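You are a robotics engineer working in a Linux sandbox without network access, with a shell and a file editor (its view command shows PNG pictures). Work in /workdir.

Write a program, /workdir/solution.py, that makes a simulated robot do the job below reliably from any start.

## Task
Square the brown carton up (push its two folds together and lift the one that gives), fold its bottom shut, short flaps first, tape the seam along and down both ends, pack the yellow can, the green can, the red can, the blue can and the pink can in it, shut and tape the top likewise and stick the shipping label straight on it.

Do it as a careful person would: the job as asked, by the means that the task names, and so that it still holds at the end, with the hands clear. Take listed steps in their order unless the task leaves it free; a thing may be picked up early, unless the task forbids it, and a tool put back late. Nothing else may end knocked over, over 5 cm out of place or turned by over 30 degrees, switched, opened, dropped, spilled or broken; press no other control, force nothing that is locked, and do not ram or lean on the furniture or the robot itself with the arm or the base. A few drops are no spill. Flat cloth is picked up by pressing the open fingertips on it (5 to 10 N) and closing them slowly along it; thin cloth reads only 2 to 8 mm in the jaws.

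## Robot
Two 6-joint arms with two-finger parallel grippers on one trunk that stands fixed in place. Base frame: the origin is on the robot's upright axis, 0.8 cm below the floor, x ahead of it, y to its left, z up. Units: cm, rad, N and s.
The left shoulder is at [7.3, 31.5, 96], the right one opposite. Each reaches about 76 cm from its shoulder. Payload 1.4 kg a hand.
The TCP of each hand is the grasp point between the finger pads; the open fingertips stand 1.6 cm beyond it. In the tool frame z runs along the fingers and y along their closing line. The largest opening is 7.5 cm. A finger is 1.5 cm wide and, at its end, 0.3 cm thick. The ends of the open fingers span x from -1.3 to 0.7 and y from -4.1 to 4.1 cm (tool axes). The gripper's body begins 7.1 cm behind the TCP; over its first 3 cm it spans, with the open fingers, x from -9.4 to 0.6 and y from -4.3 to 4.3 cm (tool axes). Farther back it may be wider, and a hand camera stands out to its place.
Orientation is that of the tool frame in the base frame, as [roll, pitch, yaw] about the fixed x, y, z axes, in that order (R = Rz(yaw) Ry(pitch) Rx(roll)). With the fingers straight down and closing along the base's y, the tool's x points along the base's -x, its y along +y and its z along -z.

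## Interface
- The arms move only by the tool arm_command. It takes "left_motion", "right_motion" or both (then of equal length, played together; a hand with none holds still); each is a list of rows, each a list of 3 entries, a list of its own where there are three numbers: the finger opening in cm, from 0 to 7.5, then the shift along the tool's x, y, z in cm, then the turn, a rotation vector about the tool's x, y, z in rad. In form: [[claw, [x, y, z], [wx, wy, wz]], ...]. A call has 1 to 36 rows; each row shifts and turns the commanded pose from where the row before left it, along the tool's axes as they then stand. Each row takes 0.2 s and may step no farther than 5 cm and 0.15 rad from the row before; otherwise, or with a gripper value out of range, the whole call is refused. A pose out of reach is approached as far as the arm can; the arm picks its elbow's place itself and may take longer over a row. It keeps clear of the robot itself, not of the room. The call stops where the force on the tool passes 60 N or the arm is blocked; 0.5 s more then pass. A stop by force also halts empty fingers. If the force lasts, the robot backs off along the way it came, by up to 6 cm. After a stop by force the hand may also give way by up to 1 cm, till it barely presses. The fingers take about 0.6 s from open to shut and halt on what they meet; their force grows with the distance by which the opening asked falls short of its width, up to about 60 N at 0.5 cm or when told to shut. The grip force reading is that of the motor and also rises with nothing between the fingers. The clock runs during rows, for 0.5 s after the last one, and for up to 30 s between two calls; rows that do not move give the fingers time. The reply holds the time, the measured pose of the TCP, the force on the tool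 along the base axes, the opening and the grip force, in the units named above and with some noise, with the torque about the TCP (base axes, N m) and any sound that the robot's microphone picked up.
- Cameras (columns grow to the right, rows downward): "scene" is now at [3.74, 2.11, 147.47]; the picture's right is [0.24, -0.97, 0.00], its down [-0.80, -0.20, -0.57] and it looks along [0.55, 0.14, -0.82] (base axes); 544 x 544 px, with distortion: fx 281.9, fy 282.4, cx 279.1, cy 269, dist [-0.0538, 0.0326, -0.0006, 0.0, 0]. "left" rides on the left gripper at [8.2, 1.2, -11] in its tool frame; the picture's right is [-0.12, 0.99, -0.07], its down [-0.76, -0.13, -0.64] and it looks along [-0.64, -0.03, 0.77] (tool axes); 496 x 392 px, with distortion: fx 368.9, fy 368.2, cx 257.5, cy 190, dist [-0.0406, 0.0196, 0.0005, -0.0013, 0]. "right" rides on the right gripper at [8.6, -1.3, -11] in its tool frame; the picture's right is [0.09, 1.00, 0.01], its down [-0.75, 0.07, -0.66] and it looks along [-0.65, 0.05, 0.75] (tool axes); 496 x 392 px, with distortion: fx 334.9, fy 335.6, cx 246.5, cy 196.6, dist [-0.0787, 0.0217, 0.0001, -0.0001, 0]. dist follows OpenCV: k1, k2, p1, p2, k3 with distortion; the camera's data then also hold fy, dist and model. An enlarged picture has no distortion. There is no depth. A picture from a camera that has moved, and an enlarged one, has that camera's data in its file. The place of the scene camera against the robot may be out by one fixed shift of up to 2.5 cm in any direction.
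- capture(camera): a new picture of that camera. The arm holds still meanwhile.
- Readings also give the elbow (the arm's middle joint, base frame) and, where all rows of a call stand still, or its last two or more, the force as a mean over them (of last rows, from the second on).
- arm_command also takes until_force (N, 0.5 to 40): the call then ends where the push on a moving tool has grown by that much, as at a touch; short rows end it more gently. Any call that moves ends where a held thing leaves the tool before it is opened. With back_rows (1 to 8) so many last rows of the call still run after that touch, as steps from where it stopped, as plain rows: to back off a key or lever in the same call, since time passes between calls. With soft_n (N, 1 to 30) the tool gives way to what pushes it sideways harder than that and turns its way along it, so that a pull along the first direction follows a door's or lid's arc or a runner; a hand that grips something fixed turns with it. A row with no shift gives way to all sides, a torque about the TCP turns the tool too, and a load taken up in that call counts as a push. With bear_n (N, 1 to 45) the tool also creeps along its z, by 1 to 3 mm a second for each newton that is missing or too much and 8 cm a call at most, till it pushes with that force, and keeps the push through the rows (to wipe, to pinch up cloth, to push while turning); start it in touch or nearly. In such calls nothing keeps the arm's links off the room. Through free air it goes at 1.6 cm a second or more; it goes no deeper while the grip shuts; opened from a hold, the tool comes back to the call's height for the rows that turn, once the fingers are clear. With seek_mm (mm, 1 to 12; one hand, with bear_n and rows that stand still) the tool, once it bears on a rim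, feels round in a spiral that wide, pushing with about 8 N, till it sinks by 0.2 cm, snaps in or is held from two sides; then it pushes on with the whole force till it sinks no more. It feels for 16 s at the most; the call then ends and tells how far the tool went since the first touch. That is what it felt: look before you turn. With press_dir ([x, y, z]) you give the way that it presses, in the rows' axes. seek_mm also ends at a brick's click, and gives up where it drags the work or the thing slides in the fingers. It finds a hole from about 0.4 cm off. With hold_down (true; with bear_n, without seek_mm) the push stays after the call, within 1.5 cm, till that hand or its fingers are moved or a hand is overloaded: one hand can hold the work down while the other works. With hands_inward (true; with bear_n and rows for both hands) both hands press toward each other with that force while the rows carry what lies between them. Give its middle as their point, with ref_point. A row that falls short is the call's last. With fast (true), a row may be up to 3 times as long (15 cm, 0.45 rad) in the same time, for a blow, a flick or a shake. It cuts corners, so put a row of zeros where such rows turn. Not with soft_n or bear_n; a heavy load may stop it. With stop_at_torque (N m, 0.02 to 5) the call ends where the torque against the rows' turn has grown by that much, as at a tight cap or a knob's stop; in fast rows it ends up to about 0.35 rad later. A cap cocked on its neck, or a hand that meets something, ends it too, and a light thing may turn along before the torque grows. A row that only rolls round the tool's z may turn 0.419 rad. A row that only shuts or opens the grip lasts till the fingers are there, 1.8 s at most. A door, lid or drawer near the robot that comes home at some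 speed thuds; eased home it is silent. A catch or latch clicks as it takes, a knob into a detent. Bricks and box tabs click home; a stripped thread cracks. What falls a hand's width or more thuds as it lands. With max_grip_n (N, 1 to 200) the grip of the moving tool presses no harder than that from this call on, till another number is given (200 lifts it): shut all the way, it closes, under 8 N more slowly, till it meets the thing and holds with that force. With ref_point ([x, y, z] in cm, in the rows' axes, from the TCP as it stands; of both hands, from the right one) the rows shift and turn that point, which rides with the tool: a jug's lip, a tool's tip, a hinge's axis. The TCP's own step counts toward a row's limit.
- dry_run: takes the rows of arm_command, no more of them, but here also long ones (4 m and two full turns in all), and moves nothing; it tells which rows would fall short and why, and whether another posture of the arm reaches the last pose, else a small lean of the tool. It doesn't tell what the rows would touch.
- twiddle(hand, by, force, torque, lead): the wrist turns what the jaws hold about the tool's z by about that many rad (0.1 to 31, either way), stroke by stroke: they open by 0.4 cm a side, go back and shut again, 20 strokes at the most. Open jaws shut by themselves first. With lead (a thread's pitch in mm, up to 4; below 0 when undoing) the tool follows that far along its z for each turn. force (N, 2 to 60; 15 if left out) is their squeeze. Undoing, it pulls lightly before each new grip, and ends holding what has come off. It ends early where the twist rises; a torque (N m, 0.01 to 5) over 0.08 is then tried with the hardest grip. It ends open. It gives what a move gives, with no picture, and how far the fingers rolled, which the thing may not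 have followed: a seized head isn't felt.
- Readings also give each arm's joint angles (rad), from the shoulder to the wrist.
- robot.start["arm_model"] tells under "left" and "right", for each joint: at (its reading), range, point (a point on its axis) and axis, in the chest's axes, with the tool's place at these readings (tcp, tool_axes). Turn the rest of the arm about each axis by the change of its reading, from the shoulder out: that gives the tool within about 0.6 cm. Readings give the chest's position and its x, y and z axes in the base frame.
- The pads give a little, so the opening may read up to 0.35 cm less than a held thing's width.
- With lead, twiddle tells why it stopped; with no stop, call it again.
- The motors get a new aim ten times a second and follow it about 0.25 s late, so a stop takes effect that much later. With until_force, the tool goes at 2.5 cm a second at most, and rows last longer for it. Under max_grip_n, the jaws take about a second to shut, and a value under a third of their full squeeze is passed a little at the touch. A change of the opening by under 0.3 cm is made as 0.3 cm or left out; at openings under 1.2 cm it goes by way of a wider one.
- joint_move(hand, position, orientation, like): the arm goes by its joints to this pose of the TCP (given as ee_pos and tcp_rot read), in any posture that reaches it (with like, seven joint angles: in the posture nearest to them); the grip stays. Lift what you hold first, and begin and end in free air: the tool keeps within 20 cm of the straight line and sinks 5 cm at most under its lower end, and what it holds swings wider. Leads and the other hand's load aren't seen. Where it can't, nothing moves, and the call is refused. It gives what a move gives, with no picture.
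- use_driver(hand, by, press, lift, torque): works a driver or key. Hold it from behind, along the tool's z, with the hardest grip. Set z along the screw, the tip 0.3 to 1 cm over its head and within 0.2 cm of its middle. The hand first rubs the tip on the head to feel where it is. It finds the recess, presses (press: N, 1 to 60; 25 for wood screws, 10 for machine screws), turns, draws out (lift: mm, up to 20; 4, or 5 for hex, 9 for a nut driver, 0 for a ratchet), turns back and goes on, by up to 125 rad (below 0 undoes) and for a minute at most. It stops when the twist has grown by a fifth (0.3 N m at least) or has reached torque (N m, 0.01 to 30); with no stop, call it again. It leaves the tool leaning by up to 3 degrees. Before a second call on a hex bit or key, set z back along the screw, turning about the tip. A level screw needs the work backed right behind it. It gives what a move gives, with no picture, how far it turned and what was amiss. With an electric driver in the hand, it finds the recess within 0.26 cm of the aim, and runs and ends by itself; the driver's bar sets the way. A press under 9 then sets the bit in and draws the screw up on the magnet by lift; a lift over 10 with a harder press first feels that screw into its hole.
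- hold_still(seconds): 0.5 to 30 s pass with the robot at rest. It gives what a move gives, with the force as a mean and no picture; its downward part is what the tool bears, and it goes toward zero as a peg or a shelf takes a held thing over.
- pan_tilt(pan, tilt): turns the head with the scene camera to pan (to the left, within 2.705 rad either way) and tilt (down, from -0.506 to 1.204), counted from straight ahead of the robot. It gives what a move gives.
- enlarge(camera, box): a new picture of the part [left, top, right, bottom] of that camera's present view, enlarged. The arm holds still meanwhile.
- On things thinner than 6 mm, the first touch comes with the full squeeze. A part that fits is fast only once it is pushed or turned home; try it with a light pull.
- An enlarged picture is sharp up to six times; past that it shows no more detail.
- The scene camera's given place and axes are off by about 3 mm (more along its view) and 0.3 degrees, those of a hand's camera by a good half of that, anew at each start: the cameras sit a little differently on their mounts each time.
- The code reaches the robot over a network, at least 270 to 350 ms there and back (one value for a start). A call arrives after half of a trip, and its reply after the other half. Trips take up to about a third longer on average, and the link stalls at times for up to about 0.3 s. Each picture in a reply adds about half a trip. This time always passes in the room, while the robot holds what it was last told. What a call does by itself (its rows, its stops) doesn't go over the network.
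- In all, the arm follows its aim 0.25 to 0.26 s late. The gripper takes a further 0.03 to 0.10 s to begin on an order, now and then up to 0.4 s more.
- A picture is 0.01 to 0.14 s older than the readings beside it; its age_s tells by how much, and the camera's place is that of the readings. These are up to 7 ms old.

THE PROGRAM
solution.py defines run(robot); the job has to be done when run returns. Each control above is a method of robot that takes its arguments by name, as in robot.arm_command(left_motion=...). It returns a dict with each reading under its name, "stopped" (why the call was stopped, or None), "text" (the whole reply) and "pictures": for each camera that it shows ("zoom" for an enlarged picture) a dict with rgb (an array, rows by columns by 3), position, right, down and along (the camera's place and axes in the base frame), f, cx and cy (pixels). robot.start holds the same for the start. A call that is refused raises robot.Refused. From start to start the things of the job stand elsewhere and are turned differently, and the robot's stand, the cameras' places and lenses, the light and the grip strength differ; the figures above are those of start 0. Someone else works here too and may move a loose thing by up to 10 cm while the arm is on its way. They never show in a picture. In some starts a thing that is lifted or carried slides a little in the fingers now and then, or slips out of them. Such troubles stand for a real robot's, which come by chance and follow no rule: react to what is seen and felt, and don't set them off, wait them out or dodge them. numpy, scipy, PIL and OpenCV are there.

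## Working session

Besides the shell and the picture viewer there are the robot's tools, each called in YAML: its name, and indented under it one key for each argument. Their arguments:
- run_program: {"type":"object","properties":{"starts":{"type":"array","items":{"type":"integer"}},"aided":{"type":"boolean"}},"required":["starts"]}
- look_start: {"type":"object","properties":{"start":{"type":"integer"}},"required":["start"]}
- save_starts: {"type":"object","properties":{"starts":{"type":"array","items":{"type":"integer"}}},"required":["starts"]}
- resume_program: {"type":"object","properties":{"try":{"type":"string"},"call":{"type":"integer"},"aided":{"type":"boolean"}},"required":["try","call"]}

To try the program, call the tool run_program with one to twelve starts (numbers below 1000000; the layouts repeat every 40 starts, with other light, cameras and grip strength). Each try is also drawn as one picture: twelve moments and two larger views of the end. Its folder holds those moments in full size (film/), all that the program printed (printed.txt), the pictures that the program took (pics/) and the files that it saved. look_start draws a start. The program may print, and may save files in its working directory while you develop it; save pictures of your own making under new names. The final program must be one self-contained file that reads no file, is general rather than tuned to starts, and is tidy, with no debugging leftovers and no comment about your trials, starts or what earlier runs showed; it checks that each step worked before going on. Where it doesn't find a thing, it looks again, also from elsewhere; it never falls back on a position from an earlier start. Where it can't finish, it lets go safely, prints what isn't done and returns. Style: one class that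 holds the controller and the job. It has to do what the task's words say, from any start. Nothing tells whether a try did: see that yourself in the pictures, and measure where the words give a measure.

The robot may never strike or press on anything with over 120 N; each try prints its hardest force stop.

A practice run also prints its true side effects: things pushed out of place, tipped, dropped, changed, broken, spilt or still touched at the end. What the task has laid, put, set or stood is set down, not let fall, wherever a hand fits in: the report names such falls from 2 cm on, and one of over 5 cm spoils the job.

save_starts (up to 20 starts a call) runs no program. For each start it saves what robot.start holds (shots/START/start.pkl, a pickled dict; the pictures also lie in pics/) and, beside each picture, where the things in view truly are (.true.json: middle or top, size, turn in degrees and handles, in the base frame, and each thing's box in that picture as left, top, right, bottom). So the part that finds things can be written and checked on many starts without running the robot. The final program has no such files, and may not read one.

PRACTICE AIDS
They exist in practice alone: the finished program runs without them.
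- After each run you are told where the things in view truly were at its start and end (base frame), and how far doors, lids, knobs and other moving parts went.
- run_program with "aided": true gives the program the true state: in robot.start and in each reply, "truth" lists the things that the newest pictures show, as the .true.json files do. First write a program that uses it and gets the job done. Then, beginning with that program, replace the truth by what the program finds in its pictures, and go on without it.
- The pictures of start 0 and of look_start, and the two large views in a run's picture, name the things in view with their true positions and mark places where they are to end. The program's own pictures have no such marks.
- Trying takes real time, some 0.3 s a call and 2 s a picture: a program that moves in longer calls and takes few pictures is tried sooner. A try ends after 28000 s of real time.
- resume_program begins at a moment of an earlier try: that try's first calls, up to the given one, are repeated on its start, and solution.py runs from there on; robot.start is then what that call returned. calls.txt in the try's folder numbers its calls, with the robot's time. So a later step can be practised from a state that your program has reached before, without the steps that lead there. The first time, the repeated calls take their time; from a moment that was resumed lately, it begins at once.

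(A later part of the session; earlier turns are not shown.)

run_program:
  starts: [378,379,380,381,382,383,384,385,386,387,388,389]
  aided: true

```text
start 378: the program ran to its end; ended at 1240 s after 563 calls; force stops 0; side effects: none; picture: runs/131_start378/film.png
truly, at the start (base frame, cm): brown carton middle [42.5, 0.7, 73.6], turned -96.0 degrees; yellow can middle [58.5, 15.8, 77.7], turned 12.0 degrees; brown carton inside top [37.6, 1.2, 81.3], turned -96.0 degrees; green can middle [29.7, 30.5, 77.7], turned 168.0 degrees; red can middle [50.8, 28.5, 77.7], turned -164.0 degrees; blue can middle [43.2, 36.8, 77.7], turned 90.0 degrees; pink can middle [58.2, 24.2, 77.7], turned -165.0 degrees; shipping label middle [49.8, -45.8, 80.9], turned -96.0 degrees; red tape gun middle [33.6, -42.0, 76.3], turned -100.0 degrees; label feeder middle [52.3, -46.0, 77.2], turned -96.0 degrees; brown carton right bottom flap middle [31.7, -16.3, 73.9], turned to -0.0 degrees (shut 90.0, open 0.0); brown carton left bottom flap middle [33.9, 4.6, 74.3], turned to 0.0 degrees (shut 90.0, open 0.0); brown carton right wall middle [40.7, -17.2, 73.9], turned to 2.0 degrees (shut 90.0, open 0.0); brown carton back bottom flap middle [31.6, -13.2, 74.5], turned to 0.0 degrees (shut 90.0, open 0.0); brown carton front bottom flap middle [33.2, 1.7, 73.6], turned to 0.0 degrees (shut 90.0, open 0.0); brown carton back wall middle [41.0, -14.2, 74.5], turned to 178.0 degrees (shut 90.0, open 0.0)
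truly, at the end (base frame, cm): brown carton middle [40.8, -7.8, 79.2], turned 164.0 degrees; yellow can middle [47.7, -4.3, 78.4], turned 66.0 degrees; green can middle [41.6, -3.3, 78.0], turned 156.0 degrees; red can middle [34.5, -1.5, 78.4], turned -1.0 degrees; blue can middle [47.3, 2.9, 78.4], turned -106.0 degrees; pink can middle [39.7, 4.5, 78.4], turned 99.0 degrees; shipping label middle [42.2, -3.5, 84.9], turned -105.0 degrees; red tape gun middle [32.6, -41.9, 76.3], turned -101.0 degrees; label feeder middle [52.3, -46.0, 77.2], turned -96.0 degrees
truly, parts that move: brown carton right bottom flap turns from 90 (shut) to 0 (open) degrees: -0 at the start, -8.2 to 160.3 on the way, 89.7 at the end; brown carton left bottom flap turns from 90 (shut) to 0 (open) degrees: 0 at the start, -0.3 to 161.4 on the way, 89.7 at the end; brown carton right wall turns from 90 (shut) to 0 (open) degrees: 2 at the start, 2 to 135 on the way, 87.4 at the end; brown carton back bottom flap turns from 90 (shut) to 0 (open) degrees: 0 at the start, -13.1 to 90.4 on the way, 90 at the end; brown carton front bottom flap turns from 90 (shut) to 0 (open) degrees: 0 at the start, -13.1 to 90.4 on the way, 90 at the end; brown carton back wall turns from 90 (shut) to 0 (open) degrees: 178 at the start, 45 to 178 on the way, 92.6 at the end; brown carton right top flap turns from 90 (shut) to 0 (open) degrees: -0 at the start, -0 to 101.8 on the way, 89.9 at the end; brown carton back top flap turns from 90 (shut) to 0 (open) degrees: 0 at the start, -13.7 to 90.3 on the way, 90.2 at the end
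Trying again: the fingers missed the green can.
The carton is packed, taped and labelled.

start 379: the program ran to its end; ended at 1194 s after 541 calls; force stops 0; side effects: none; picture: runs/131_start379/film.png
truly, at the start (base frame, cm): brown carton middle [45.9, 1.6, 74.5], turned -95.0 degrees; yellow can middle [52.4, 33.9, 78.7], turned 72.0 degrees; brown carton inside top [41.0, 2.0, 82.1], turned -95.0 degrees; green can middle [39.0, 21.6, 78.7], turned -72.0 degrees; red can middle [26.9, 20.3, 78.7], turned 88.0 degrees; blue can middle [26.4, 32.4, 78.7], turned 17.0 degrees; pink can middle [41.0, 28.8, 78.7], turned -141.0 degrees; shipping label middle [45.3, -37.5, 81.8], turned -120.0 degrees; red tape gun middle [24.7, -37.5, 77.2], turned -88.0 degrees; label feeder middle [47.6, -38.8, 78.0], turned -120.0 degrees; brown carton left bottom flap middle [37.3, 5.4, 75.1], turned to 0.0 degrees (shut 90.0, open 0.0); brown carton right bottom flap middle [35.3, -15.5, 74.7], turned to -0.0 degrees (shut 90.0, open 0.0); brown carton front bottom flap middle [36.6, 2.5, 74.5], turned to 0.0 degrees (shut 90.0, open 0.0); brown carton back bottom flap middle [35.2, -12.5, 75.4], turned to 0.0 degrees (shut 90.0, open 0.0); brown carton right wall middle [44.2, -16.4, 74.7], turned to 2.0 degrees (shut 90.0, open 0.0); brown carton left wall middle [46.2, 4.6, 75.1], turned to 2.0 degrees (shut 90.0, open 0.0)
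truly, at the end (base frame, cm): brown carton middle [39.2, -7.2, 80.0], turned 162.0 degrees; yellow can middle [46.2, -5.1, 79.4], turned -95.0 degrees; green can middle [39.3, -3.3, 79.0], turned -18.0 degrees; red can middle [32.8, -1.4, 79.4], turned 173.0 degrees; blue can middle [45.6, 2.7, 79.4], turned -139.0 degrees; pink can middle [38.0, 4.6, 79.4], turned -21.0 degrees; shipping label middle [39.6, -3.0, 85.8], turned -106.0 degrees; red tape gun middle [26.3, -37.8, 77.2], turned -87.0 degrees; label feeder middle [47.6, -38.8, 78.0], turned -120.0 degrees
truly, parts that move: brown carton left bottom flap turns from 90 (shut) to 0 (open) degrees: 0 at the start, -1.2 to 160.6 on the way, 89.7 at the end; brown carton right bottom flap turns from 90 (shut) to 0 (open) degrees: -0 at the start, -6.6 to 158.8 on the way, 89.7 at the end; brown carton front bottom flap turns from 90 (shut) to 0 (open) degrees: 0 at the start, -13.3 to 90.3 on the way, 90 at the end; brown carton back bottom flap turns from 90 (shut) to 0 (open) degrees: 0 at the start, -13.8 to 90.3 on the way, 90 at the end; brown carton right wall turns from 90 (shut) to 0 (open) degrees: 2 at the start, 2 to 135 on the way, 87.4 at the end; brown carton left wall turns from 90 (shut) to 0 (open) degrees: 2 at the start, 2 to 135 on the way, 87.4 at the end; brown carton back wall turns from 90 (shut) to 0 (open) degrees: 178 at the start, 45 to 178 on the way, 92.6 at the end; brown carton back top flap turns from 90 (shut) to 0 (open) degrees: 0 at the start, -12.9 to 90.3 on the way, 90.2 at the end
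The carton is packed, taped and labelled.

start 380: the program ran to its end; ended at 1296 s after 558 calls; force stops 0; side effects: none; picture: runs/131_start380/film.png
truly, at the start (base frame, cm): brown carton middle [40.3, 7.0, 73.6], turned -60.0 degrees; yellow can middle [39.2, 29.4, 77.6], turned -142.0 degrees; brown carton inside top [36.1, 4.5, 81.3], turned -60.0 degrees; green can middle [46.0, 33.7, 77.6], turned -54.0 degrees; red can middle [45.3, 47.6, 77.6], turned 66.0 degrees; blue can middle [53.3, 30.0, 77.6], turned 95.0 degrees; pink can middle [70.2, 34.2, 77.6], turned -11.0 degrees; shipping label middle [52.2, -25.0, 81.0], turned -68.0 degrees; red tape gun middle [38.0, -34.6, 76.3], turned -88.0 degrees; brown carton left top flap middle [46.6, 14.1, 74.3], turned to 0.0 degrees (shut 90.0, open 0.0); brown carton left wall middle [38.8, 9.6, 74.3], turned to 2.0 degrees (shut 90.0, open 0.0); label feeder middle [54.6, -24.0, 77.2], turned -68.0 degrees; brown carton right bottom flap middle [41.7, -13.1, 73.9], turned to -0.0 degrees (shut 90.0, open 0.0); brown carton back bottom flap middle [39.8, -10.7, 74.5], turned to 0.0 degrees (shut 90.0, open 0.0); brown carton front top flap middle [48.4, 11.7, 73.6], turned to 0.0 degrees (shut 90.0, open 0.0); brown carton left bottom flap middle [31.1, 5.0, 74.3], turned to 0.0 degrees (shut 90.0, open 0.0)
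truly, at the end (base frame, cm): brown carton middle [38.7, -7.1, 79.2], turned 162.0 degrees; yellow can middle [45.2, -4.0, 78.3], turned -79.0 degrees; green can middle [39.2, -2.3, 77.9], turned 163.0 degrees; red can middle [32.5, -0.2, 78.3], turned -141.0 degrees; blue can middle [45.1, 2.9, 78.3], turned 38.0 degrees; pink can middle [37.6, 5.7, 78.3], turned 65.0 degrees; shipping label middle [39.7, -2.6, 84.9], turned -106.0 degrees; red tape gun middle [37.5, -35.2, 76.3], turned -88.0 degrees
truly, parts that move: brown carton left top flap turns from 90 (shut) to 0 (open) degrees: 0 at the start, -1 to 103.7 on the way, 90 at the end; brown carton left wall turns from 90 (shut) to 0 (open) degrees: 2 at the start, 2 to 135 on the way, 87.4 at the end; brown carton right bottom flap turns from 90 (shut) to 0 (open) degrees: -0 at the start, -6.9 to 160.1 on the way, 89.7 at the end; brown carton back bottom flap turns from 90 (shut) to 0 (open) degrees: 0 at the start, -12.3 to 90.4 on the way, 90 at the end; brown carton front top flap turns from 90 (shut) to 0 (open) degrees: 0 at the start, -13.9 to 90.3 on the way, 90.3 at the end; brown carton left bottom flap turns from 90 (shut) to 0 (open) degrees: 0 at the start, 0 to 162.6 on the way, 89.7 at the end; brown carton back wall turns from 90 (shut) to 0 (open) degrees: 178 at the start, 45 to 178 on the way, 92.6 at the end; brown carton front bottom flap turns from 90 (shut) to 0 (open) degrees: 0 at the start, -13.1 to 90.5 on the way, 90 at the end
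The carton is packed, taped and labelled.

start 381: the program ran to its end; ended at 1313 s after 580 calls; force stops 0; side effects: none; picture: runs/131_start381/film.png
truly, at the start (base frame, cm): brown carton middle [44.3, 0.0, 74.3], turned -87.0 degrees; yellow can middle [47.8, 37.5, 78.3], turned 66.0 degrees; brown carton inside top [39.4, -0.3, 82.0], turned -87.0 degrees; green can middle [38.0, 26.4, 78.3], turned 153.0 degrees; red can middle [42.8, 17.5, 78.3], turned 177.0 degrees; blue can middle [63.1, 26.8, 78.3], turned 140.0 degrees; pink can middle [30.6, 20.7, 78.3], turned 64.0 degrees; shipping label middle [44.8, -52.7, 81.6], turned -94.0 degrees; red tape gun middle [31.2, -48.1, 77.0], turned -108.0 degrees; label feeder middle [47.4, -52.9, 77.9], turned -94.0 degrees; brown carton left bottom flap middle [35.2, 2.5, 74.9], turned to 0.0 degrees (shut 90.0, open 0.0); brown carton right bottom flap middle [36.3, -18.5, 74.5], turned to -0.0 degrees (shut 90.0, open 0.0); brown carton front bottom flap middle [35.0, -0.5, 74.3], turned to 0.0 degrees (shut 90.0, open 0.0); brown carton back bottom flap middle [35.8, -15.5, 75.2], turned to 0.0 degrees (shut 90.0, open 0.0); brown carton left wall middle [44.2, 3.0, 74.9], turned to 2.0 degrees (shut 90.0, open 0.0); brown carton right wall middle [45.3, -18.0, 74.5], turned to 2.0 degrees (shut 90.0, open 0.0)
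truly, at the end (base frame, cm): brown carton middle [45.8, -4.4, 79.8], turned -158.0 degrees; yellow can middle [49.4, 2.0, 79.0], turned 150.0 degrees; green can middle [43.7, -0.9, 78.6], turned 3.0 degrees; red can middle [37.3, -3.3, 79.0], turned -51.0 degrees; blue can middle [44.4, 7.4, 79.0], turned 101.0 degrees; pink can middle [37.3, 4.4, 79.0], turned -15.0 degrees; shipping label middle [43.1, -0.3, 85.6], turned -70.0 degrees; red tape gun middle [30.2, -48.2, 77.0], turned -108.0 degrees; label feeder middle [47.5, -52.9, 77.9], turned -94.0 degrees
truly, parts that move: brown carton left bottom flap turns from 90 (shut) to 0 (open) degrees: 0 at the start, -1.1 to 162.3 on the way, 89.7 at the end; brown carton right bottom flap turns from 90 (shut) to 0 (open) degrees: -0 at the start, -6.2 to 160.6 on the way, 89.7 at the end; brown carton front bottom flap turns from 90 (shut) to 0 (open) degrees: 0 at the start, -11.7 to 90.4 on the way, 90 at the end; brown carton back bottom flap turns from 90 (shut) to 0 (open) degrees: 0 at the start, -13.8 to 90.4 on the way, 90 at the end; brown carton left wall turns from 90 (shut) to 0 (open) degrees: 2 at the start, 2 to 135 on the way, 87.4 at the end; brown carton right wall turns from 90 (shut) to 0 (open) degrees: 2 at the start, 2 to 135 on the way, 87.4 at the end; brown carton back wall turns from 90 (shut) to 0 (open) degrees: 178 at the start, 45 to 178 on the way, 92.6 at the end; brown carton back top flap turns from 90 (shut) to 0 (open) degrees: 0 at the start, -12.9 to 90.3 on the way, 90.2 at the end
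The carton is packed, taped and labelled.

start 382: the program ran to its end; ended at 1306 s after 580 calls; force stops 0; side effects: none; picture: runs/131_start382/film.png
truly, at the start (base frame, cm): brown carton middle [33.2, 11.0, 73.3], turned -99.0 degrees; yellow can middle [57.6, 12.4, 77.2], turned -16.0 degrees; brown carton inside top [28.3, 11.8, 80.9], turned -99.0 degrees; green can middle [39.2, 31.1, 77.2], turned -37.0 degrees; red can middle [48.2, 26.3, 77.2], turned 72.0 degrees; blue can middle [34.1, 40.8, 77.2], turned -91.0 degrees; pink can middle [24.3, 38.5, 77.2], turned 126.0 degrees; shipping label middle [48.3, -30.7, 80.6], turned -96.0 degrees; brown carton back wall middle [30.8, -3.8, 74.2], turned to 178.0 degrees (shut 90.0, open 0.0); brown carton back bottom flap middle [21.5, -2.2, 74.2], turned to 0.0 degrees (shut 90.0, open 0.0); brown carton left bottom flap middle [24.8, 15.5, 73.9], turned to 0.0 degrees (shut 90.0, open 0.0); brown carton left wall middle [33.7, 14.0, 73.9], turned to 2.0 degrees (shut 90.0, open 0.0); brown carton back top flap middle [40.0, -5.3, 74.2], turned to 0.0 degrees (shut 90.0, open 0.0); brown carton front bottom flap middle [23.9, 12.6, 73.3], turned to 0.0 degrees (shut 90.0, open 0.0); brown carton left top flap middle [42.6, 12.5, 73.9], turned to 0.0 degrees (shut 90.0, open 0.0); brown carton front top flap middle [42.4, 9.5, 73.3], turned to 0.0 degrees (shut 90.0, open 0.0)
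truly, at the end (base frame, cm): brown carton middle [41.1, -7.5, 78.8], turned 169.0 degrees; yellow can middle [47.0, -4.7, 77.9], turned 36.0 degrees; green can middle [40.9, -3.5, 77.7], turned 35.0 degrees; red can middle [33.9, -2.5, 78.0], turned -79.0 degrees; blue can middle [44.9, 2.6, 77.9], turned 140.0 degrees; pink can middle [37.7, 3.8, 77.9], turned 126.0 degrees; shipping label middle [41.1, -3.2, 84.6], turned -100.0 degrees; red tape gun middle [34.9, -36.8, 76.0], turned -73.0 degrees; label feeder middle [50.9, -31.0, 76.8], turned -96.0 degrees
truly, parts that move: brown carton back wall turns from 90 (shut) to 0 (open) degrees: 178 at the start, 45 to 178 on the way, 92.6 at the end; brown carton back bottom flap turns from 90 (shut) to 0 (open) degrees: 0 at the start, -14.3 to 90.5 on the way, 90 at the end; brown carton left bottom flap turns from 90 (shut) to 0 (open) degrees: 0 at the start, -0.3 to 161.7 on the way, 89.7 at the end; brown carton left wall turns from 90 (shut) to 0 (open) degrees: 2 at the start, 2 to 135 on the way, 87.4 at the end; brown carton back top flap turns from 90 (shut) to 0 (open) degrees: 0 at the start, -12.8 to 90.3 on the way, 90.2 at the end; brown carton front bottom flap turns from 90 (shut) to 0 (open) degrees: 0 at the start, -12.2 to 90.5 on the way, 90 at the end; brown carton left top flap turns from 90 (shut) to 0 (open) degrees: 0 at the start, -0.2 to 102.5 on the way, 89.9 at the end; brown carton front top flap turns from 90 (shut) to 0 (open) degrees: 0 at the start, -13.8 to 90.6 on the way, 90.2 at the end
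The carton is packed, taped and labelled.

start 383: the program ran to its end; ended at 1198 s after 545 calls; force stops 0; side effects: none; picture: runs/131_start383/film.png
truly, at the start (base frame, cm): brown carton middle [47.4, 5.1, 74.8], turned -79.0 degrees; yellow can middle [51.8, 23.8, 78.7], turned 33.0 degrees; brown carton inside top [42.5, 4.2, 82.4], turned -79.0 degrees; green can middle [43.2, 37.7, 78.7], turned 160.0 degrees; red can middle [32.3, 33.2, 78.7], turned -131.0 degrees; blue can middle [57.7, 37.7, 78.7], turned 73.0 degrees; pink can middle [38.5, 25.8, 78.7], turned 46.0 degrees; shipping label middle [56.8, -42.9, 82.1], turned -109.0 degrees; brown carton front bottom flap middle [38.2, 3.4, 74.8], turned to 0.0 degrees (shut 90.0, open 0.0); brown carton left bottom flap middle [38.0, 6.4, 75.4], turned to 0.0 degrees (shut 90.0, open 0.0); brown carton back bottom flap middle [41.0, -11.4, 75.7], turned to 0.0 degrees (shut 90.0, open 0.0); brown carton left wall middle [46.8, 8.1, 75.4], turned to 2.0 degrees (shut 90.0, open 0.0); brown carton back wall middle [50.2, -9.6, 75.7], turned to 178.0 degrees (shut 90.0, open 0.0); brown carton left top flap middle [55.7, 9.8, 75.4], turned to 0.0 degrees (shut 90.0, open 0.0); brown carton front top flap middle [56.6, 6.9, 74.8], turned to 0.0 degrees (shut 90.0, open 0.0); brown carton back top flap middle [59.4, -7.8, 75.7], turned to 0.0 degrees (shut 90.0, open 0.0)
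truly, at the end (base frame, cm): brown carton middle [39.3, -7.1, 80.3], turned 166.0 degrees; yellow can middle [46.0, -3.6, 79.4], turned 18.0 degrees; green can middle [39.8, -2.5, 79.0], turned -121.0 degrees; red can middle [32.7, -1.2, 79.4], turned -59.0 degrees; blue can middle [45.2, 3.7, 79.4], turned 149.0 degrees; pink can middle [37.4, 5.0, 79.4], turned -79.0 degrees; shipping label middle [39.3, -2.7, 86.1], turned -104.0 degrees; red tape gun middle [39.1, -40.1, 77.5], turned -77.0 degrees; label feeder middle [59.2, -43.8, 78.3], turned -109.0 degrees
truly, parts that move: brown carton front bottom flap turns from 90 (shut) to 0 (open) degrees: 0 at the start, -14.4 to 90.6 on the way, 90 at the end; brown carton left bottom flap turns from 90 (shut) to 0 (open) degrees: 0 at the start, -0.1 to 161.9 on the way, 89.7 at the end; brown carton back bottom flap turns from 90 (shut) to 0 (open) degrees: 0 at the start, -13.4 to 90.6 on the way, 90 at the end; brown carton left wall turns from 90 (shut) to 0 (open) degrees: 2 at the start, 2 to 135 on the way, 87.4 at the end; brown carton back wall turns from 90 (shut) to 0 (open) degrees: 178 at the start, 45 to 178 on the way, 92.6 at the end; brown carton left top flap turns from 90 (shut) to 0 (open) degrees: 0 at the start, -0.7 to 103.8 on the way, 89.9 at the end; brown carton front top flap turns from 90 (shut) to 0 (open) degrees: 0 at the start, -13.5 to 90.3 on the way, 90.2 at the end; brown carton back top flap turns from 90 (shut) to 0 (open) degrees: 0 at the start, -13.2 to 90.3 on the way, 90.2 at the end
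The carton is packed, taped and labelled.

start 384: the program ran to its end; ended at 1344 s after 613 calls; force stops 0; side effects: none; picture: runs/131_start384/film.png
truly, at the start (base frame, cm): brown carton middle [44.8, -2.2, 74.6], turned -108.0 degrees; yellow can middle [52.5, 21.0, 78.9], turned -125.0 degrees; brown carton inside top [40.1, -0.7, 82.3], turned -108.0 degrees; green can middle [30.4, 31.3, 78.9], turned 22.0 degrees; red can middle [43.9, 37.6, 78.9], turned -74.0 degrees; blue can middle [36.1, 14.7, 78.9], turned 179.0 degrees; pink can middle [29.0, 17.0, 78.9], turned -22.0 degrees; brown carton back bottom flap middle [31.2, -13.5, 75.5], turned to 0.0 degrees (shut 90.0, open 0.0); brown carton front bottom flap middle [35.9, 0.7, 74.6], turned to 0.0 degrees (shut 90.0, open 0.0); brown carton left bottom flap middle [37.2, 3.4, 75.3], turned to 0.0 degrees (shut 90.0, open 0.0); brown carton back wall middle [40.1, -16.5, 75.5], turned to 178.0 degrees (shut 90.0, open 0.0); brown carton left wall middle [45.8, 0.6, 75.3], turned to 2.0 degrees (shut 90.0, open 0.0); brown carton back top flap middle [49.0, -19.4, 75.5], turned to 0.0 degrees (shut 90.0, open 0.0); brown carton left top flap middle [54.3, -2.2, 75.3], turned to 0.0 degrees (shut 90.0, open 0.0); brown carton front top flap middle [53.7, -5.2, 74.6], turned to 0.0 degrees (shut 90.0, open 0.0)
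truly, at the end (base frame, cm): brown carton middle [39.6, -7.2, 80.2], turned 163.0 degrees; yellow can middle [46.5, -4.7, 79.6], turned -91.0 degrees; green can middle [39.7, -3.0, 79.2], turned -42.0 degrees; red can middle [33.4, -1.1, 79.6], turned 155.0 degrees; blue can middle [45.8, 2.1, 79.6], turned 112.0 degrees; pink can middle [38.4, 5.1, 79.6], turned 131.0 degrees; shipping label middle [40.2, -2.6, 85.9], turned -106.0 degrees; red tape gun middle [36.7, -41.5, 77.3], turned -46.0 degrees; label feeder middle [57.3, -43.3, 78.2], turned -97.0 degrees
truly, parts that move: brown carton back bottom flap turns from 90 (shut) to 0 (open) degrees: 0 at the start, -13.6 to 90.4 on the way, 90 at the end; brown carton front bottom flap turns from 90 (shut) to 0 (open) degrees: 0 at the start, -12.1 to 90.4 on the way, 90 at the end; brown carton left bottom flap turns from 90 (shut) to 0 (open) degrees: 0 at the start, -0.6 to 161.6 on the way, 89.7 at the end; brown carton back wall turns from 90 (shut) to 0 (open) degrees: 178 at the start, 45 to 178 on the way, 92.6 at the end; brown carton left wall turns from 90 (shut) to 0 (open) degrees: 2 at the start, 2 to 135 on the way, 87.4 at the end; brown carton back top flap turns from 90 (shut) to 0 (open) degrees: 0 at the start, -13.3 to 90.3 on the way, 90.2 at the end; brown carton left top flap turns from 90 (shut) to 0 (open) degrees: 0 at the start, -0.8 to 98.7 on the way, 89.9 at the end; brown carton front top flap turns from 90 (shut) to 0 (open) degrees: 0 at the start, -13.3 to 90.3 on the way, 90.2 at the end
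Trying again: the fingers missed the green can.
Trying again: the green can slipped out of the hand.
The carton is packed, taped and labelled.

start 385: the program ran to its end; ended at 1276 s after 579 calls; force stops 0; side effects: none; picture: runs/131_start385/film.png
truly, at the start (base frame, cm): brown carton middle [46.6, 5.3, 73.5], turned -68.0 degrees; yellow can middle [53.5, 24.7, 77.7], turned -34.0 degrees; brown carton inside top [42.0, 3.4, 81.1], turned -68.0 degrees; green can middle [40.3, 43.1, 77.7], turned 46.0 degrees; red can middle [77.4, 32.1, 77.7], turned -118.0 degrees; blue can middle [44.0, 27.2, 77.7], turned -77.0 degrees; pink can middle [61.6, 39.0, 77.7], turned -135.0 degrees; brown carton left bottom flap middle [37.1, 4.7, 74.1], turned to 0.0 degrees (shut 90.0, open 0.0); brown carton front bottom flap middle [37.9, 1.7, 73.5], turned to 0.0 degrees (shut 90.0, open 0.0); brown carton back bottom flap middle [43.6, -12.1, 74.4], turned to 0.0 degrees (shut 90.0, open 0.0); brown carton left wall middle [45.4, 8.1, 74.1], turned to 2.0 degrees (shut 90.0, open 0.0); brown carton back wall middle [52.3, -8.6, 74.4], turned to 178.0 degrees (shut 90.0, open 0.0); brown carton left top flap middle [53.7, 11.5, 74.1], turned to 0.0 degrees (shut 90.0, open 0.0); brown carton front top flap middle [55.2, 8.9, 73.5], turned to 0.0 degrees (shut 90.0, open 0.0); brown carton back top flap middle [60.9, -5.0, 74.4], turned to 0.0 degrees (shut 90.0, open 0.0); red tape gun middle [41.8, -35.1, 76.2], turned -93.0 degrees
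truly, at the end (base frame, cm): brown carton middle [41.7, -7.6, 79.0], turned 165.0 degrees; yellow can middle [48.0, -4.8, 78.4], turned 32.0 degrees; green can middle [42.1, -2.7, 78.1], turned -115.0 degrees; red can middle [35.2, -1.1, 78.4], turned 118.0 degrees; blue can middle [46.2, 3.5, 78.3], turned 88.0 degrees; pink can middle [39.8, 5.1, 78.4], turned 139.0 degrees; shipping label middle [42.6, -3.0, 84.8], turned -103.0 degrees; red tape gun middle [40.3, -35.9, 76.2], turned -90.0 degrees; label feeder middle [59.7, -40.5, 77.0], turned -110.0 degrees
truly, parts that move: brown carton left bottom flap turns from 90 (shut) to 0 (open) degrees: 0 at the start, -0.8 to 161.5 on the way, 89.7 at the end; brown carton front bottom flap turns from 90 (shut) to 0 (open) degrees: 0 at the start, -13 to 90.5 on the way, 90 at the end; brown carton back bottom flap turns from 90 (shut) to 0 (open) degrees: 0 at the start, -13.5 to 90.4 on the way, 90 at the end; brown carton left wall turns from 90 (shut) to 0 (open) degrees: 2 at the start, 2 to 135 on the way, 87.4 at the end; brown carton back wall turns from 90 (shut) to 0 (open) degrees: 178 at the start, 45 to 178 on the way, 92.6 at the end; brown carton left top flap turns from 90 (shut) to 0 (open) degrees: 0 at the start, -0.4 to 98.4 on the way, 89.9 at the end; brown carton front top flap turns from 90 (shut) to 0 (open) degrees: 0 at the start, -13.3 to 90.3 on the way, 90.2 at the end; brown carton back top flap turns from 90 (shut) to 0 (open) degrees: 0 at the start, -13.2 to 90.3 on the way, 90.2 at the end
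Trying again: the tape gun slipped out of the hand.
The carton is packed, taped and labelled.

start 386: the program ran to its end; ended at 1310 s after 581 calls; force stops 0; side effects: none; picture: runs/131_start386/film.png
truly, at the start (base frame, cm): yellow can middle [63.5, -8.0, 78.3], turned 146.0 degrees; brown carton inside top [39.9, 0.4, 81.7], turned -97.0 degrees; green can middle [48.5, 16.7, 78.3], turned -80.0 degrees; red can middle [35.9, 21.0, 78.3], turned 96.0 degrees; blue can middle [63.1, 13.8, 78.3], turned -15.0 degrees; pink can middle [51.4, 28.9, 78.3], turned -38.0 degrees; shipping label middle [58.4, -33.6, 81.4], turned -102.0 degrees; red tape gun middle [40.5, -46.9, 76.8], turned -116.0 degrees; brown carton right bottom flap middle [33.6, -16.9, 74.3], turned to -0.0 degrees (shut 90.0, open 0.0); brown carton right wall middle [42.5, -18.1, 74.3], turned to 2.0 degrees (shut 90.0, open 0.0); brown carton back bottom flap middle [33.6, -13.9, 75.0], turned to 0.0 degrees (shut 90.0, open 0.0); brown carton back wall middle [42.9, -15.1, 75.0], turned to 178.0 degrees (shut 90.0, open 0.0); label feeder middle [60.9, -34.2, 77.6], turned -102.0 degrees; brown carton back top flap middle [52.2, -16.3, 75.0], turned to 0.0 degrees (shut 90.0, open 0.0)
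truly, at the end (base frame, cm): brown carton middle [39.3, -7.8, 79.6], turned 164.0 degrees; yellow can middle [45.3, -5.3, 79.0], turned -130.0 degrees; green can middle [39.2, -3.9, 78.7], turned -39.0 degrees; red can middle [32.5, -1.9, 79.0], turned 174.0 degrees; pink can middle [37.7, 5.3, 79.0], turned 38.0 degrees; shipping label middle [39.6, -3.3, 85.4], turned -104.0 degrees; red tape gun middle [39.2, -47.5, 76.8], turned -116.0 degrees
truly, parts that move: brown carton right bottom flap turns from 90 (shut) to 0 (open) degrees: -0 at the start, -7.2 to 160.1 on the way, 89.7 at the end; brown carton right wall turns from 90 (shut) to 0 (open) degrees: 2 at the start, 2 to 135 on the way, 87.4 at the end; brown carton back bottom flap turns from 90 (shut) to 0 (open) degrees: 0 at the start, -13.1 to 90.4 on the way, 90 at the end; brown carton back wall turns from 90 (shut) to 0 (open) degrees: 178 at the start, 45 to 178 on the way, 92.6 at the end; brown carton back top flap turns from 90 (shut) to 0 (open) degrees: 0 at the start, -13.8 to 90.3 on the way, 90.2 at the end; brown carton left top flap turns from 90 (shut) to 0 (open) degrees: 0 at the start, -0.8 to 98.3 on the way, 89.9 at the end; brown carton left wall turns from 90 (shut) to 0 (open) degrees: 2 at the start, 2 to 135 on the way, 87.4 at the end; brown carton front top flap turns from 90 (shut) to 0 (open) degrees: 0 at the start, -13.6 to 90.5 on the way, 90.2 at the end
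The carton is packed, taped and labelled.

start 387: the program ran to its end; ended at 1248 s after 576 calls; force stops 0; side effects: none; picture: runs/131_start387/film.png
truly, at the start (base frame, cm): brown carton middle [46.6, -6.9, 74.2], turned -67.0 degrees; yellow can middle [36.9, 13.2, 78.8], turned -40.0 degrees; brown carton inside top [42.0, -8.9, 81.9], turned -67.0 degrees; green can middle [35.2, 26.0, 78.8], turned -24.0 degrees; red can middle [54.0, 25.0, 78.8], turned -5.0 degrees; blue can middle [66.6, 4.2, 78.8], turned 120.0 degrees; pink can middle [69.4, -7.7, 78.8], turned -137.0 degrees; shipping label middle [57.8, -38.7, 81.5], turned -127.0 degrees; brown carton left bottom flap middle [37.1, -7.7, 74.9], turned to 0.0 degrees (shut 90.0, open 0.0); brown carton front bottom flap middle [37.9, -10.7, 74.2], turned to 0.0 degrees (shut 90.0, open 0.0); brown carton left wall middle [45.4, -4.2, 74.9], turned to 2.0 degrees (shut 90.0, open 0.0); brown carton back bottom flap middle [43.9, -24.4, 75.1], turned to 0.0 degrees (shut 90.0, open 0.0); brown carton back wall middle [52.5, -20.7, 75.1], turned to 178.0 degrees (shut 90.0, open 0.0); brown carton left top flap middle [53.6, -0.6, 74.9], turned to 0.0 degrees (shut 90.0, open 0.0); brown carton front top flap middle [55.2, -3.2, 74.2], turned to 0.0 degrees (shut 90.0, open 0.0); brown carton back top flap middle [61.1, -17.0, 75.1], turned to 0.0 degrees (shut 90.0, open 0.0)
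truly, at the end (base frame, cm): brown carton middle [40.4, -7.0, 79.8], turned 165.0 degrees; yellow can middle [47.4, -3.3, 79.5], turned 49.0 degrees; green can middle [40.9, -1.7, 79.1], turned 43.0 degrees; red can middle [34.2, 0.0, 79.5], turned 13.0 degrees; blue can middle [46.3, 3.4, 79.5], turned 35.0 degrees; pink can middle [38.6, 5.3, 79.5], turned -80.0 degrees; shipping label middle [40.7, -2.6, 85.5], turned -104.0 degrees; red tape gun middle [41.5, -42.9, 76.9], turned -67.0 degrees; label feeder middle [59.8, -40.2, 77.8], turned -127.0 degrees
truly, parts that move: brown carton left bottom flap turns from 90 (shut) to 0 (open) degrees: 0 at the start, -0.1 to 161.7 on the way, 89.7 at the end; brown carton front bottom flap turns from 90 (shut) to 0 (open) degrees: 0 at the start, -12 to 90.4 on the way, 90 at the end; brown carton left wall turns from 90 (shut) to 0 (open) degrees: 2 at the start, 2 to 135 on the way, 87.4 at the end; brown carton back bottom flap turns from 90 (shut) to 0 (open) degrees: 0 at the start, -13.5 to 90.4 on the way, 90 at the end; brown carton back wall turns from 90 (shut) to 0 (open) degrees: 178 at the start, 45 to 178 on the way, 92.6 at the end; brown carton left top flap turns from 90 (shut) to 0 (open) degrees: 0 at the start, -1.2 to 94.3 on the way, 89.9 at the end; brown carton front top flap turns from 90 (shut) to 0 (open) degrees: 0 at the start, -12.7 to 90.3 on the way, 90.2 at the end; brown carton back top flap turns from 90 (shut) to 0 (open) degrees: 0 at the start, -13.1 to 90.3 on the way, 90.2 at the end
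The carton is packed, taped and labelled.

start 388: the program ran to its end; ended at 1228 s after 568 calls; force stops 0; side effects: none; picture: runs/131_start388/film.png
truly, at the start (base frame, cm): brown carton middle [48.3, -7.0, 73.3], turned -96.0 degrees; yellow can middle [56.3, 20.6, 77.6], turned 149.0 degrees; brown carton inside top [43.4, -6.5, 80.9], turned -96.0 degrees; green can middle [42.2, 32.6, 77.6], turned -127.0 degrees; red can middle [63.7, 13.4, 77.6], turned -14.0 degrees; blue can middle [67.1, -2.8, 77.6], turned -79.0 degrees; pink can middle [36.5, 23.3, 77.6], turned -97.0 degrees; shipping label middle [55.8, -53.5, 80.6], turned -96.0 degrees; brown carton back bottom flap middle [37.5, -21.0, 74.2], turned to 0.0 degrees (shut 90.0, open 0.0); brown carton front bottom flap middle [39.0, -6.1, 73.3], turned to 0.0 degrees (shut 90.0, open 0.0); brown carton left bottom flap middle [39.7, -3.1, 73.9], turned to 0.0 degrees (shut 90.0, open 0.0); brown carton back wall middle [46.9, -21.9, 74.2], turned to 178.0 degrees (shut 90.0, open 0.0); brown carton left wall middle [48.6, -4.0, 73.9], turned to 2.0 degrees (shut 90.0, open 0.0); brown carton back top flap middle [56.2, -22.9, 74.2], turned to 0.0 degrees (shut 90.0, open 0.0); brown carton front top flap middle [57.7, -8.0, 73.3], turned to 0.0 degrees (shut 90.0, open 0.0); brown carton left top flap middle [57.6, -4.9, 73.9], turned to 0.0 degrees (shut 90.0, open 0.0)
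truly, at the end (base frame, cm): brown carton middle [40.5, -7.4, 78.8], turned 164.0 degrees; yellow can middle [47.7, -4.1, 78.3], turned 51.0 degrees; green can middle [41.0, -2.3, 77.9], turned -42.0 degrees; red can middle [34.3, -0.2, 78.3], turned 13.0 degrees; blue can middle [47.1, 3.3, 78.3], turned -64.0 degrees; pink can middle [39.6, 5.3, 78.3], turned -114.0 degrees; shipping label middle [40.9, -2.8, 84.6], turned -105.0 degrees; red tape gun middle [38.4, -49.4, 76.0], turned -93.0 degrees; label feeder middle [58.4, -53.8, 76.8], turned -96.0 degrees
truly, parts that move: brown carton back bottom flap turns from 90 (shut) to 0 (open) degrees: 0 at the start, -12.9 to 90.5 on the way, 90 at the end; brown carton front bottom flap turns from 90 (shut) to 0 (open) degrees: 0 at the start, -12.6 to 90.5 on the way, 90 at the end; brown carton left bottom flap turns from 90 (shut) to 0 (open) degrees: 0 at the start, -0.1 to 161.5 on the way, 89.7 at the end; brown carton back wall turns from 90 (shut) to 0 (open) degrees: 178 at the start, 45 to 178 on the way, 92.6 at the end; brown carton left wall turns from 90 (shut) to 0 (open) degrees: 2 at the start, 2 to 135 on the way, 87.4 at the end; brown carton back top flap turns from 90 (shut) to 0 (open) degrees: 0 at the start, -13.7 to 90.3 on the way, 90.2 at the end; brown carton front top flap turns from 90 (shut) to 0 (open) degrees: 0 at the start, -13.2 to 90.5 on the way, 90.2 at the end; brown carton left top flap turns from 90 (shut) to 0 (open) degrees: 0 at the start, -1.1 to 97.8 on the way, 89.9 at the end
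The carton is packed, taped and labelled.

start 389: the program ran to its end; ended at 187 s after 105 calls; force stops 0; side effects: none; picture: runs/131_start389/film.png
truly, at the start (base frame, cm): brown carton middle [42.1, -1.0, 73.9], turned -89.0 degrees; yellow can middle [50.2, 22.1, 77.9], turned -42.0 degrees; brown carton inside top [37.1, -1.1, 81.6], turned -89.0 degrees; green can middle [65.3, 19.4, 77.9], turned 119.0 degrees; red can middle [39.0, 26.8, 77.9], turned 146.0 degrees; blue can middle [33.0, 14.8, 77.9], turned -40.0 degrees; pink can middle [61.1, 34.7, 77.9], turned -178.0 degrees; shipping label middle [55.3, -45.1, 81.2], turned -86.0 degrees; brown carton front bottom flap middle [32.7, -1.1, 73.9], turned to 0.0 degrees (shut 90.0, open 0.0); brown carton left bottom flap middle [33.1, 1.9, 74.5], turned to 0.0 degrees (shut 90.0, open 0.0); brown carton back bottom flap middle [32.9, -16.1, 74.8], turned to 0.0 degrees (shut 90.0, open 0.0); brown carton left wall middle [42.0, 2.0, 74.5], turned to 2.0 degrees (shut 90.0, open 0.0); brown carton back wall middle [42.2, -16.0, 74.8], turned to 178.0 degrees (shut 90.0, open 0.0); brown carton left top flap middle [51.0, 2.1, 74.5], turned to 0.0 degrees (shut 90.0, open 0.0); brown carton front top flap middle [51.5, -0.9, 73.9], turned to 0.0 degrees (shut 90.0, open 0.0); brown carton back top flap middle [51.6, -15.9, 74.8], turned to 0.0 degrees (shut 90.0, open 0.0)
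truly, at the end (base frame, cm): yellow can middle [50.2, 22.1, 77.9], turned -42.0 degrees; brown carton inside top [37.1, -1.1, 81.6], turned -89.0 degrees; green can middle [65.3, 19.4, 77.9], turned 119.0 degrees; red can middle [39.0, 26.8, 77.9], turned 146.0 degrees; blue can middle [33.0, 14.8, 77.9], turned -40.0 degrees; pink can middle [61.1, 34.7, 77.9], turned -178.0 degrees; shipping label middle [55.3, -45.1, 81.2], turned -86.0 degrees; red tape gun middle [37.7, -43.6, 76.6], turned -81.0 degrees; label feeder middle [57.9, -45.0, 77.5], turned -86.0 degrees
truly, parts that move: brown carton front bottom flap turns from 90 (shut) to 0 (open) degrees: 0 at the start, 0 to 0 on the way, 0 at the end; brown carton left bottom flap turns from 90 (shut) to 0 (open) degrees: 0 at the start, 0 to 0 on the way, 0 at the end; brown carton back bottom flap turns from 90 (shut) to 0 (open) degrees: 0 at the start, 0 to 0 on the way, 0 at the end; brown carton left wall turns from 90 (shut) to 0 (open) degrees: 2 at the start, 2 to 2 on the way, 2 at the end; brown carton back wall turns from 90 (shut) to 0 (open) degrees: 178 at the start, 178 to 178 on the way, 178 at the end; brown carton left top flap turns from 90 (shut) to 0 (open) degrees: 0 at the start, 0 to 0 on the way, 0 at the end; brown carton front top flap turns from 90 (shut) to 0 (open) degrees: 0 at the start, 0 to 0 on the way, 0 at the end; brown carton back top flap turns from 90 (shut) to 0 (open) degrees: 0 at the start, 0 to 0 on the way, 0 at the end
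Stopped: the tape gun is not to be seen. Not done: finding the things, squaring the carton up, folding its bottom shut, taping the bottom, turning the carton over, packing the cans, folding the top shut, taping the top, putting the tape gun back, sticking the label on.
```

```bash
cd /workdir && ls runs/131_start389 runs/131_start389/pics | head -80 | tr '\n' ' '; echo; tail -40 runs/131_start389/log.txt | cut -c1-200
```

```text
runs/131_start389: calls.txt film film.png log.txt p004s.jpg p004s.pkl p005z.jpg p005z.pkl p007l.jpg p007l.pkl p009l.jpg p009l.pkl p011l.jpg p011l.pkl p013l.jpg p013l.pkl p015l.jpg p015l.pkl p017l.jpg p017l.pkl p019l.jpg p019l.pkl p021z.jpg p021z.pkl p023z.jpg p023z.pkl p025z.jpg p025z.pkl p027z.jpg p027z.pkl p029z.jpg p029z.pkl p031z.jpg p031z.pkl p033z.jpg p033z.pkl p035z.jpg p035z.pkl p037z.jpg p037z.pkl p039z.jpg p039z.pkl p042r.jpg p042r.pkl p044r.jpg p044r.pkl p046r.jpg p046r.pkl p048r.jpg p048r.pkl p050r.jpg p050r.pkl p052r.jpg p052r.pkl p054r.jpg p054r.pkl p056z.jpg p056z.pkl p058z.jpg p058z.pkl p060z.jpg p060z.pkl p062z.jpg p062z.pkl p064z.jpg p064z.pkl p066z.jpg p066z.pkl p068z.jpg p068z.pkl p070z.jpg p070z.pkl p072z.jpg p072z.pkl p074z.jpg p074z.pkl p076s.jpg p076s.pkl p079s.jpg 
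[75] tips [0.1, 0.03, 0.03, 0.07, 0.03, 0.08, 0.01, 0.14, 0.01, 0.08, 0.03, 0.06, 0.12, 0.08] views [0.3, 0.2, 0.2, 0.2, 0.3, 0.3, 0.2, 0.3, 0.3, 0.2, 0.2, 0.2, 0.3, 0.2] scatter 0.03 joints [[0.8, 0.
[78] SEARCH carton
[80] see carton [ 42.8  -0.9  74.  -89.    2.    0.    0.    0.    0. ] 0.97 T 
[80] spill 0.0
[81] see carton [ 43.2  -1.   73.  -89.    2.    0.    0.    0.    0. ] 0.99 T 
[82] see carton [ 42.8  -0.9  73.8 -89.    2.    0.    0.    0.    0. ] 0.97 T 
[82] SEARCH tape gun
[84] see tape gun [ 80.1  -3.8  76.7 255. ] 0.0 off [ 42.4  39.8   0.1 -24. ]
[84] spill 0.07
[88] see tape gun [ 74.9 -15.9  76.7  60. ] 0.0 off [ 37.2  27.7   0.1 -39. ]
[88] spill 0.02
[90] see tape gun [ 75.4  15.4  76.7 -30. ] 0.0 off [ 37.7  59.    0.1 -39. ]
[90] spill 0.07
[95] see tape gun [74.8 -9.4 76.7 75. ] 0.0 off [ 37.1  34.2   0.1 -24. ]
[95] spill 0.04
[97] see tape gun [ 76.4  -4.1  76.7 -75. ] 0.0 
[97] spill 0.0
[98] FAILED | the tape gun is not to be seen
[105] CHECKPOINT end t 186.3
```

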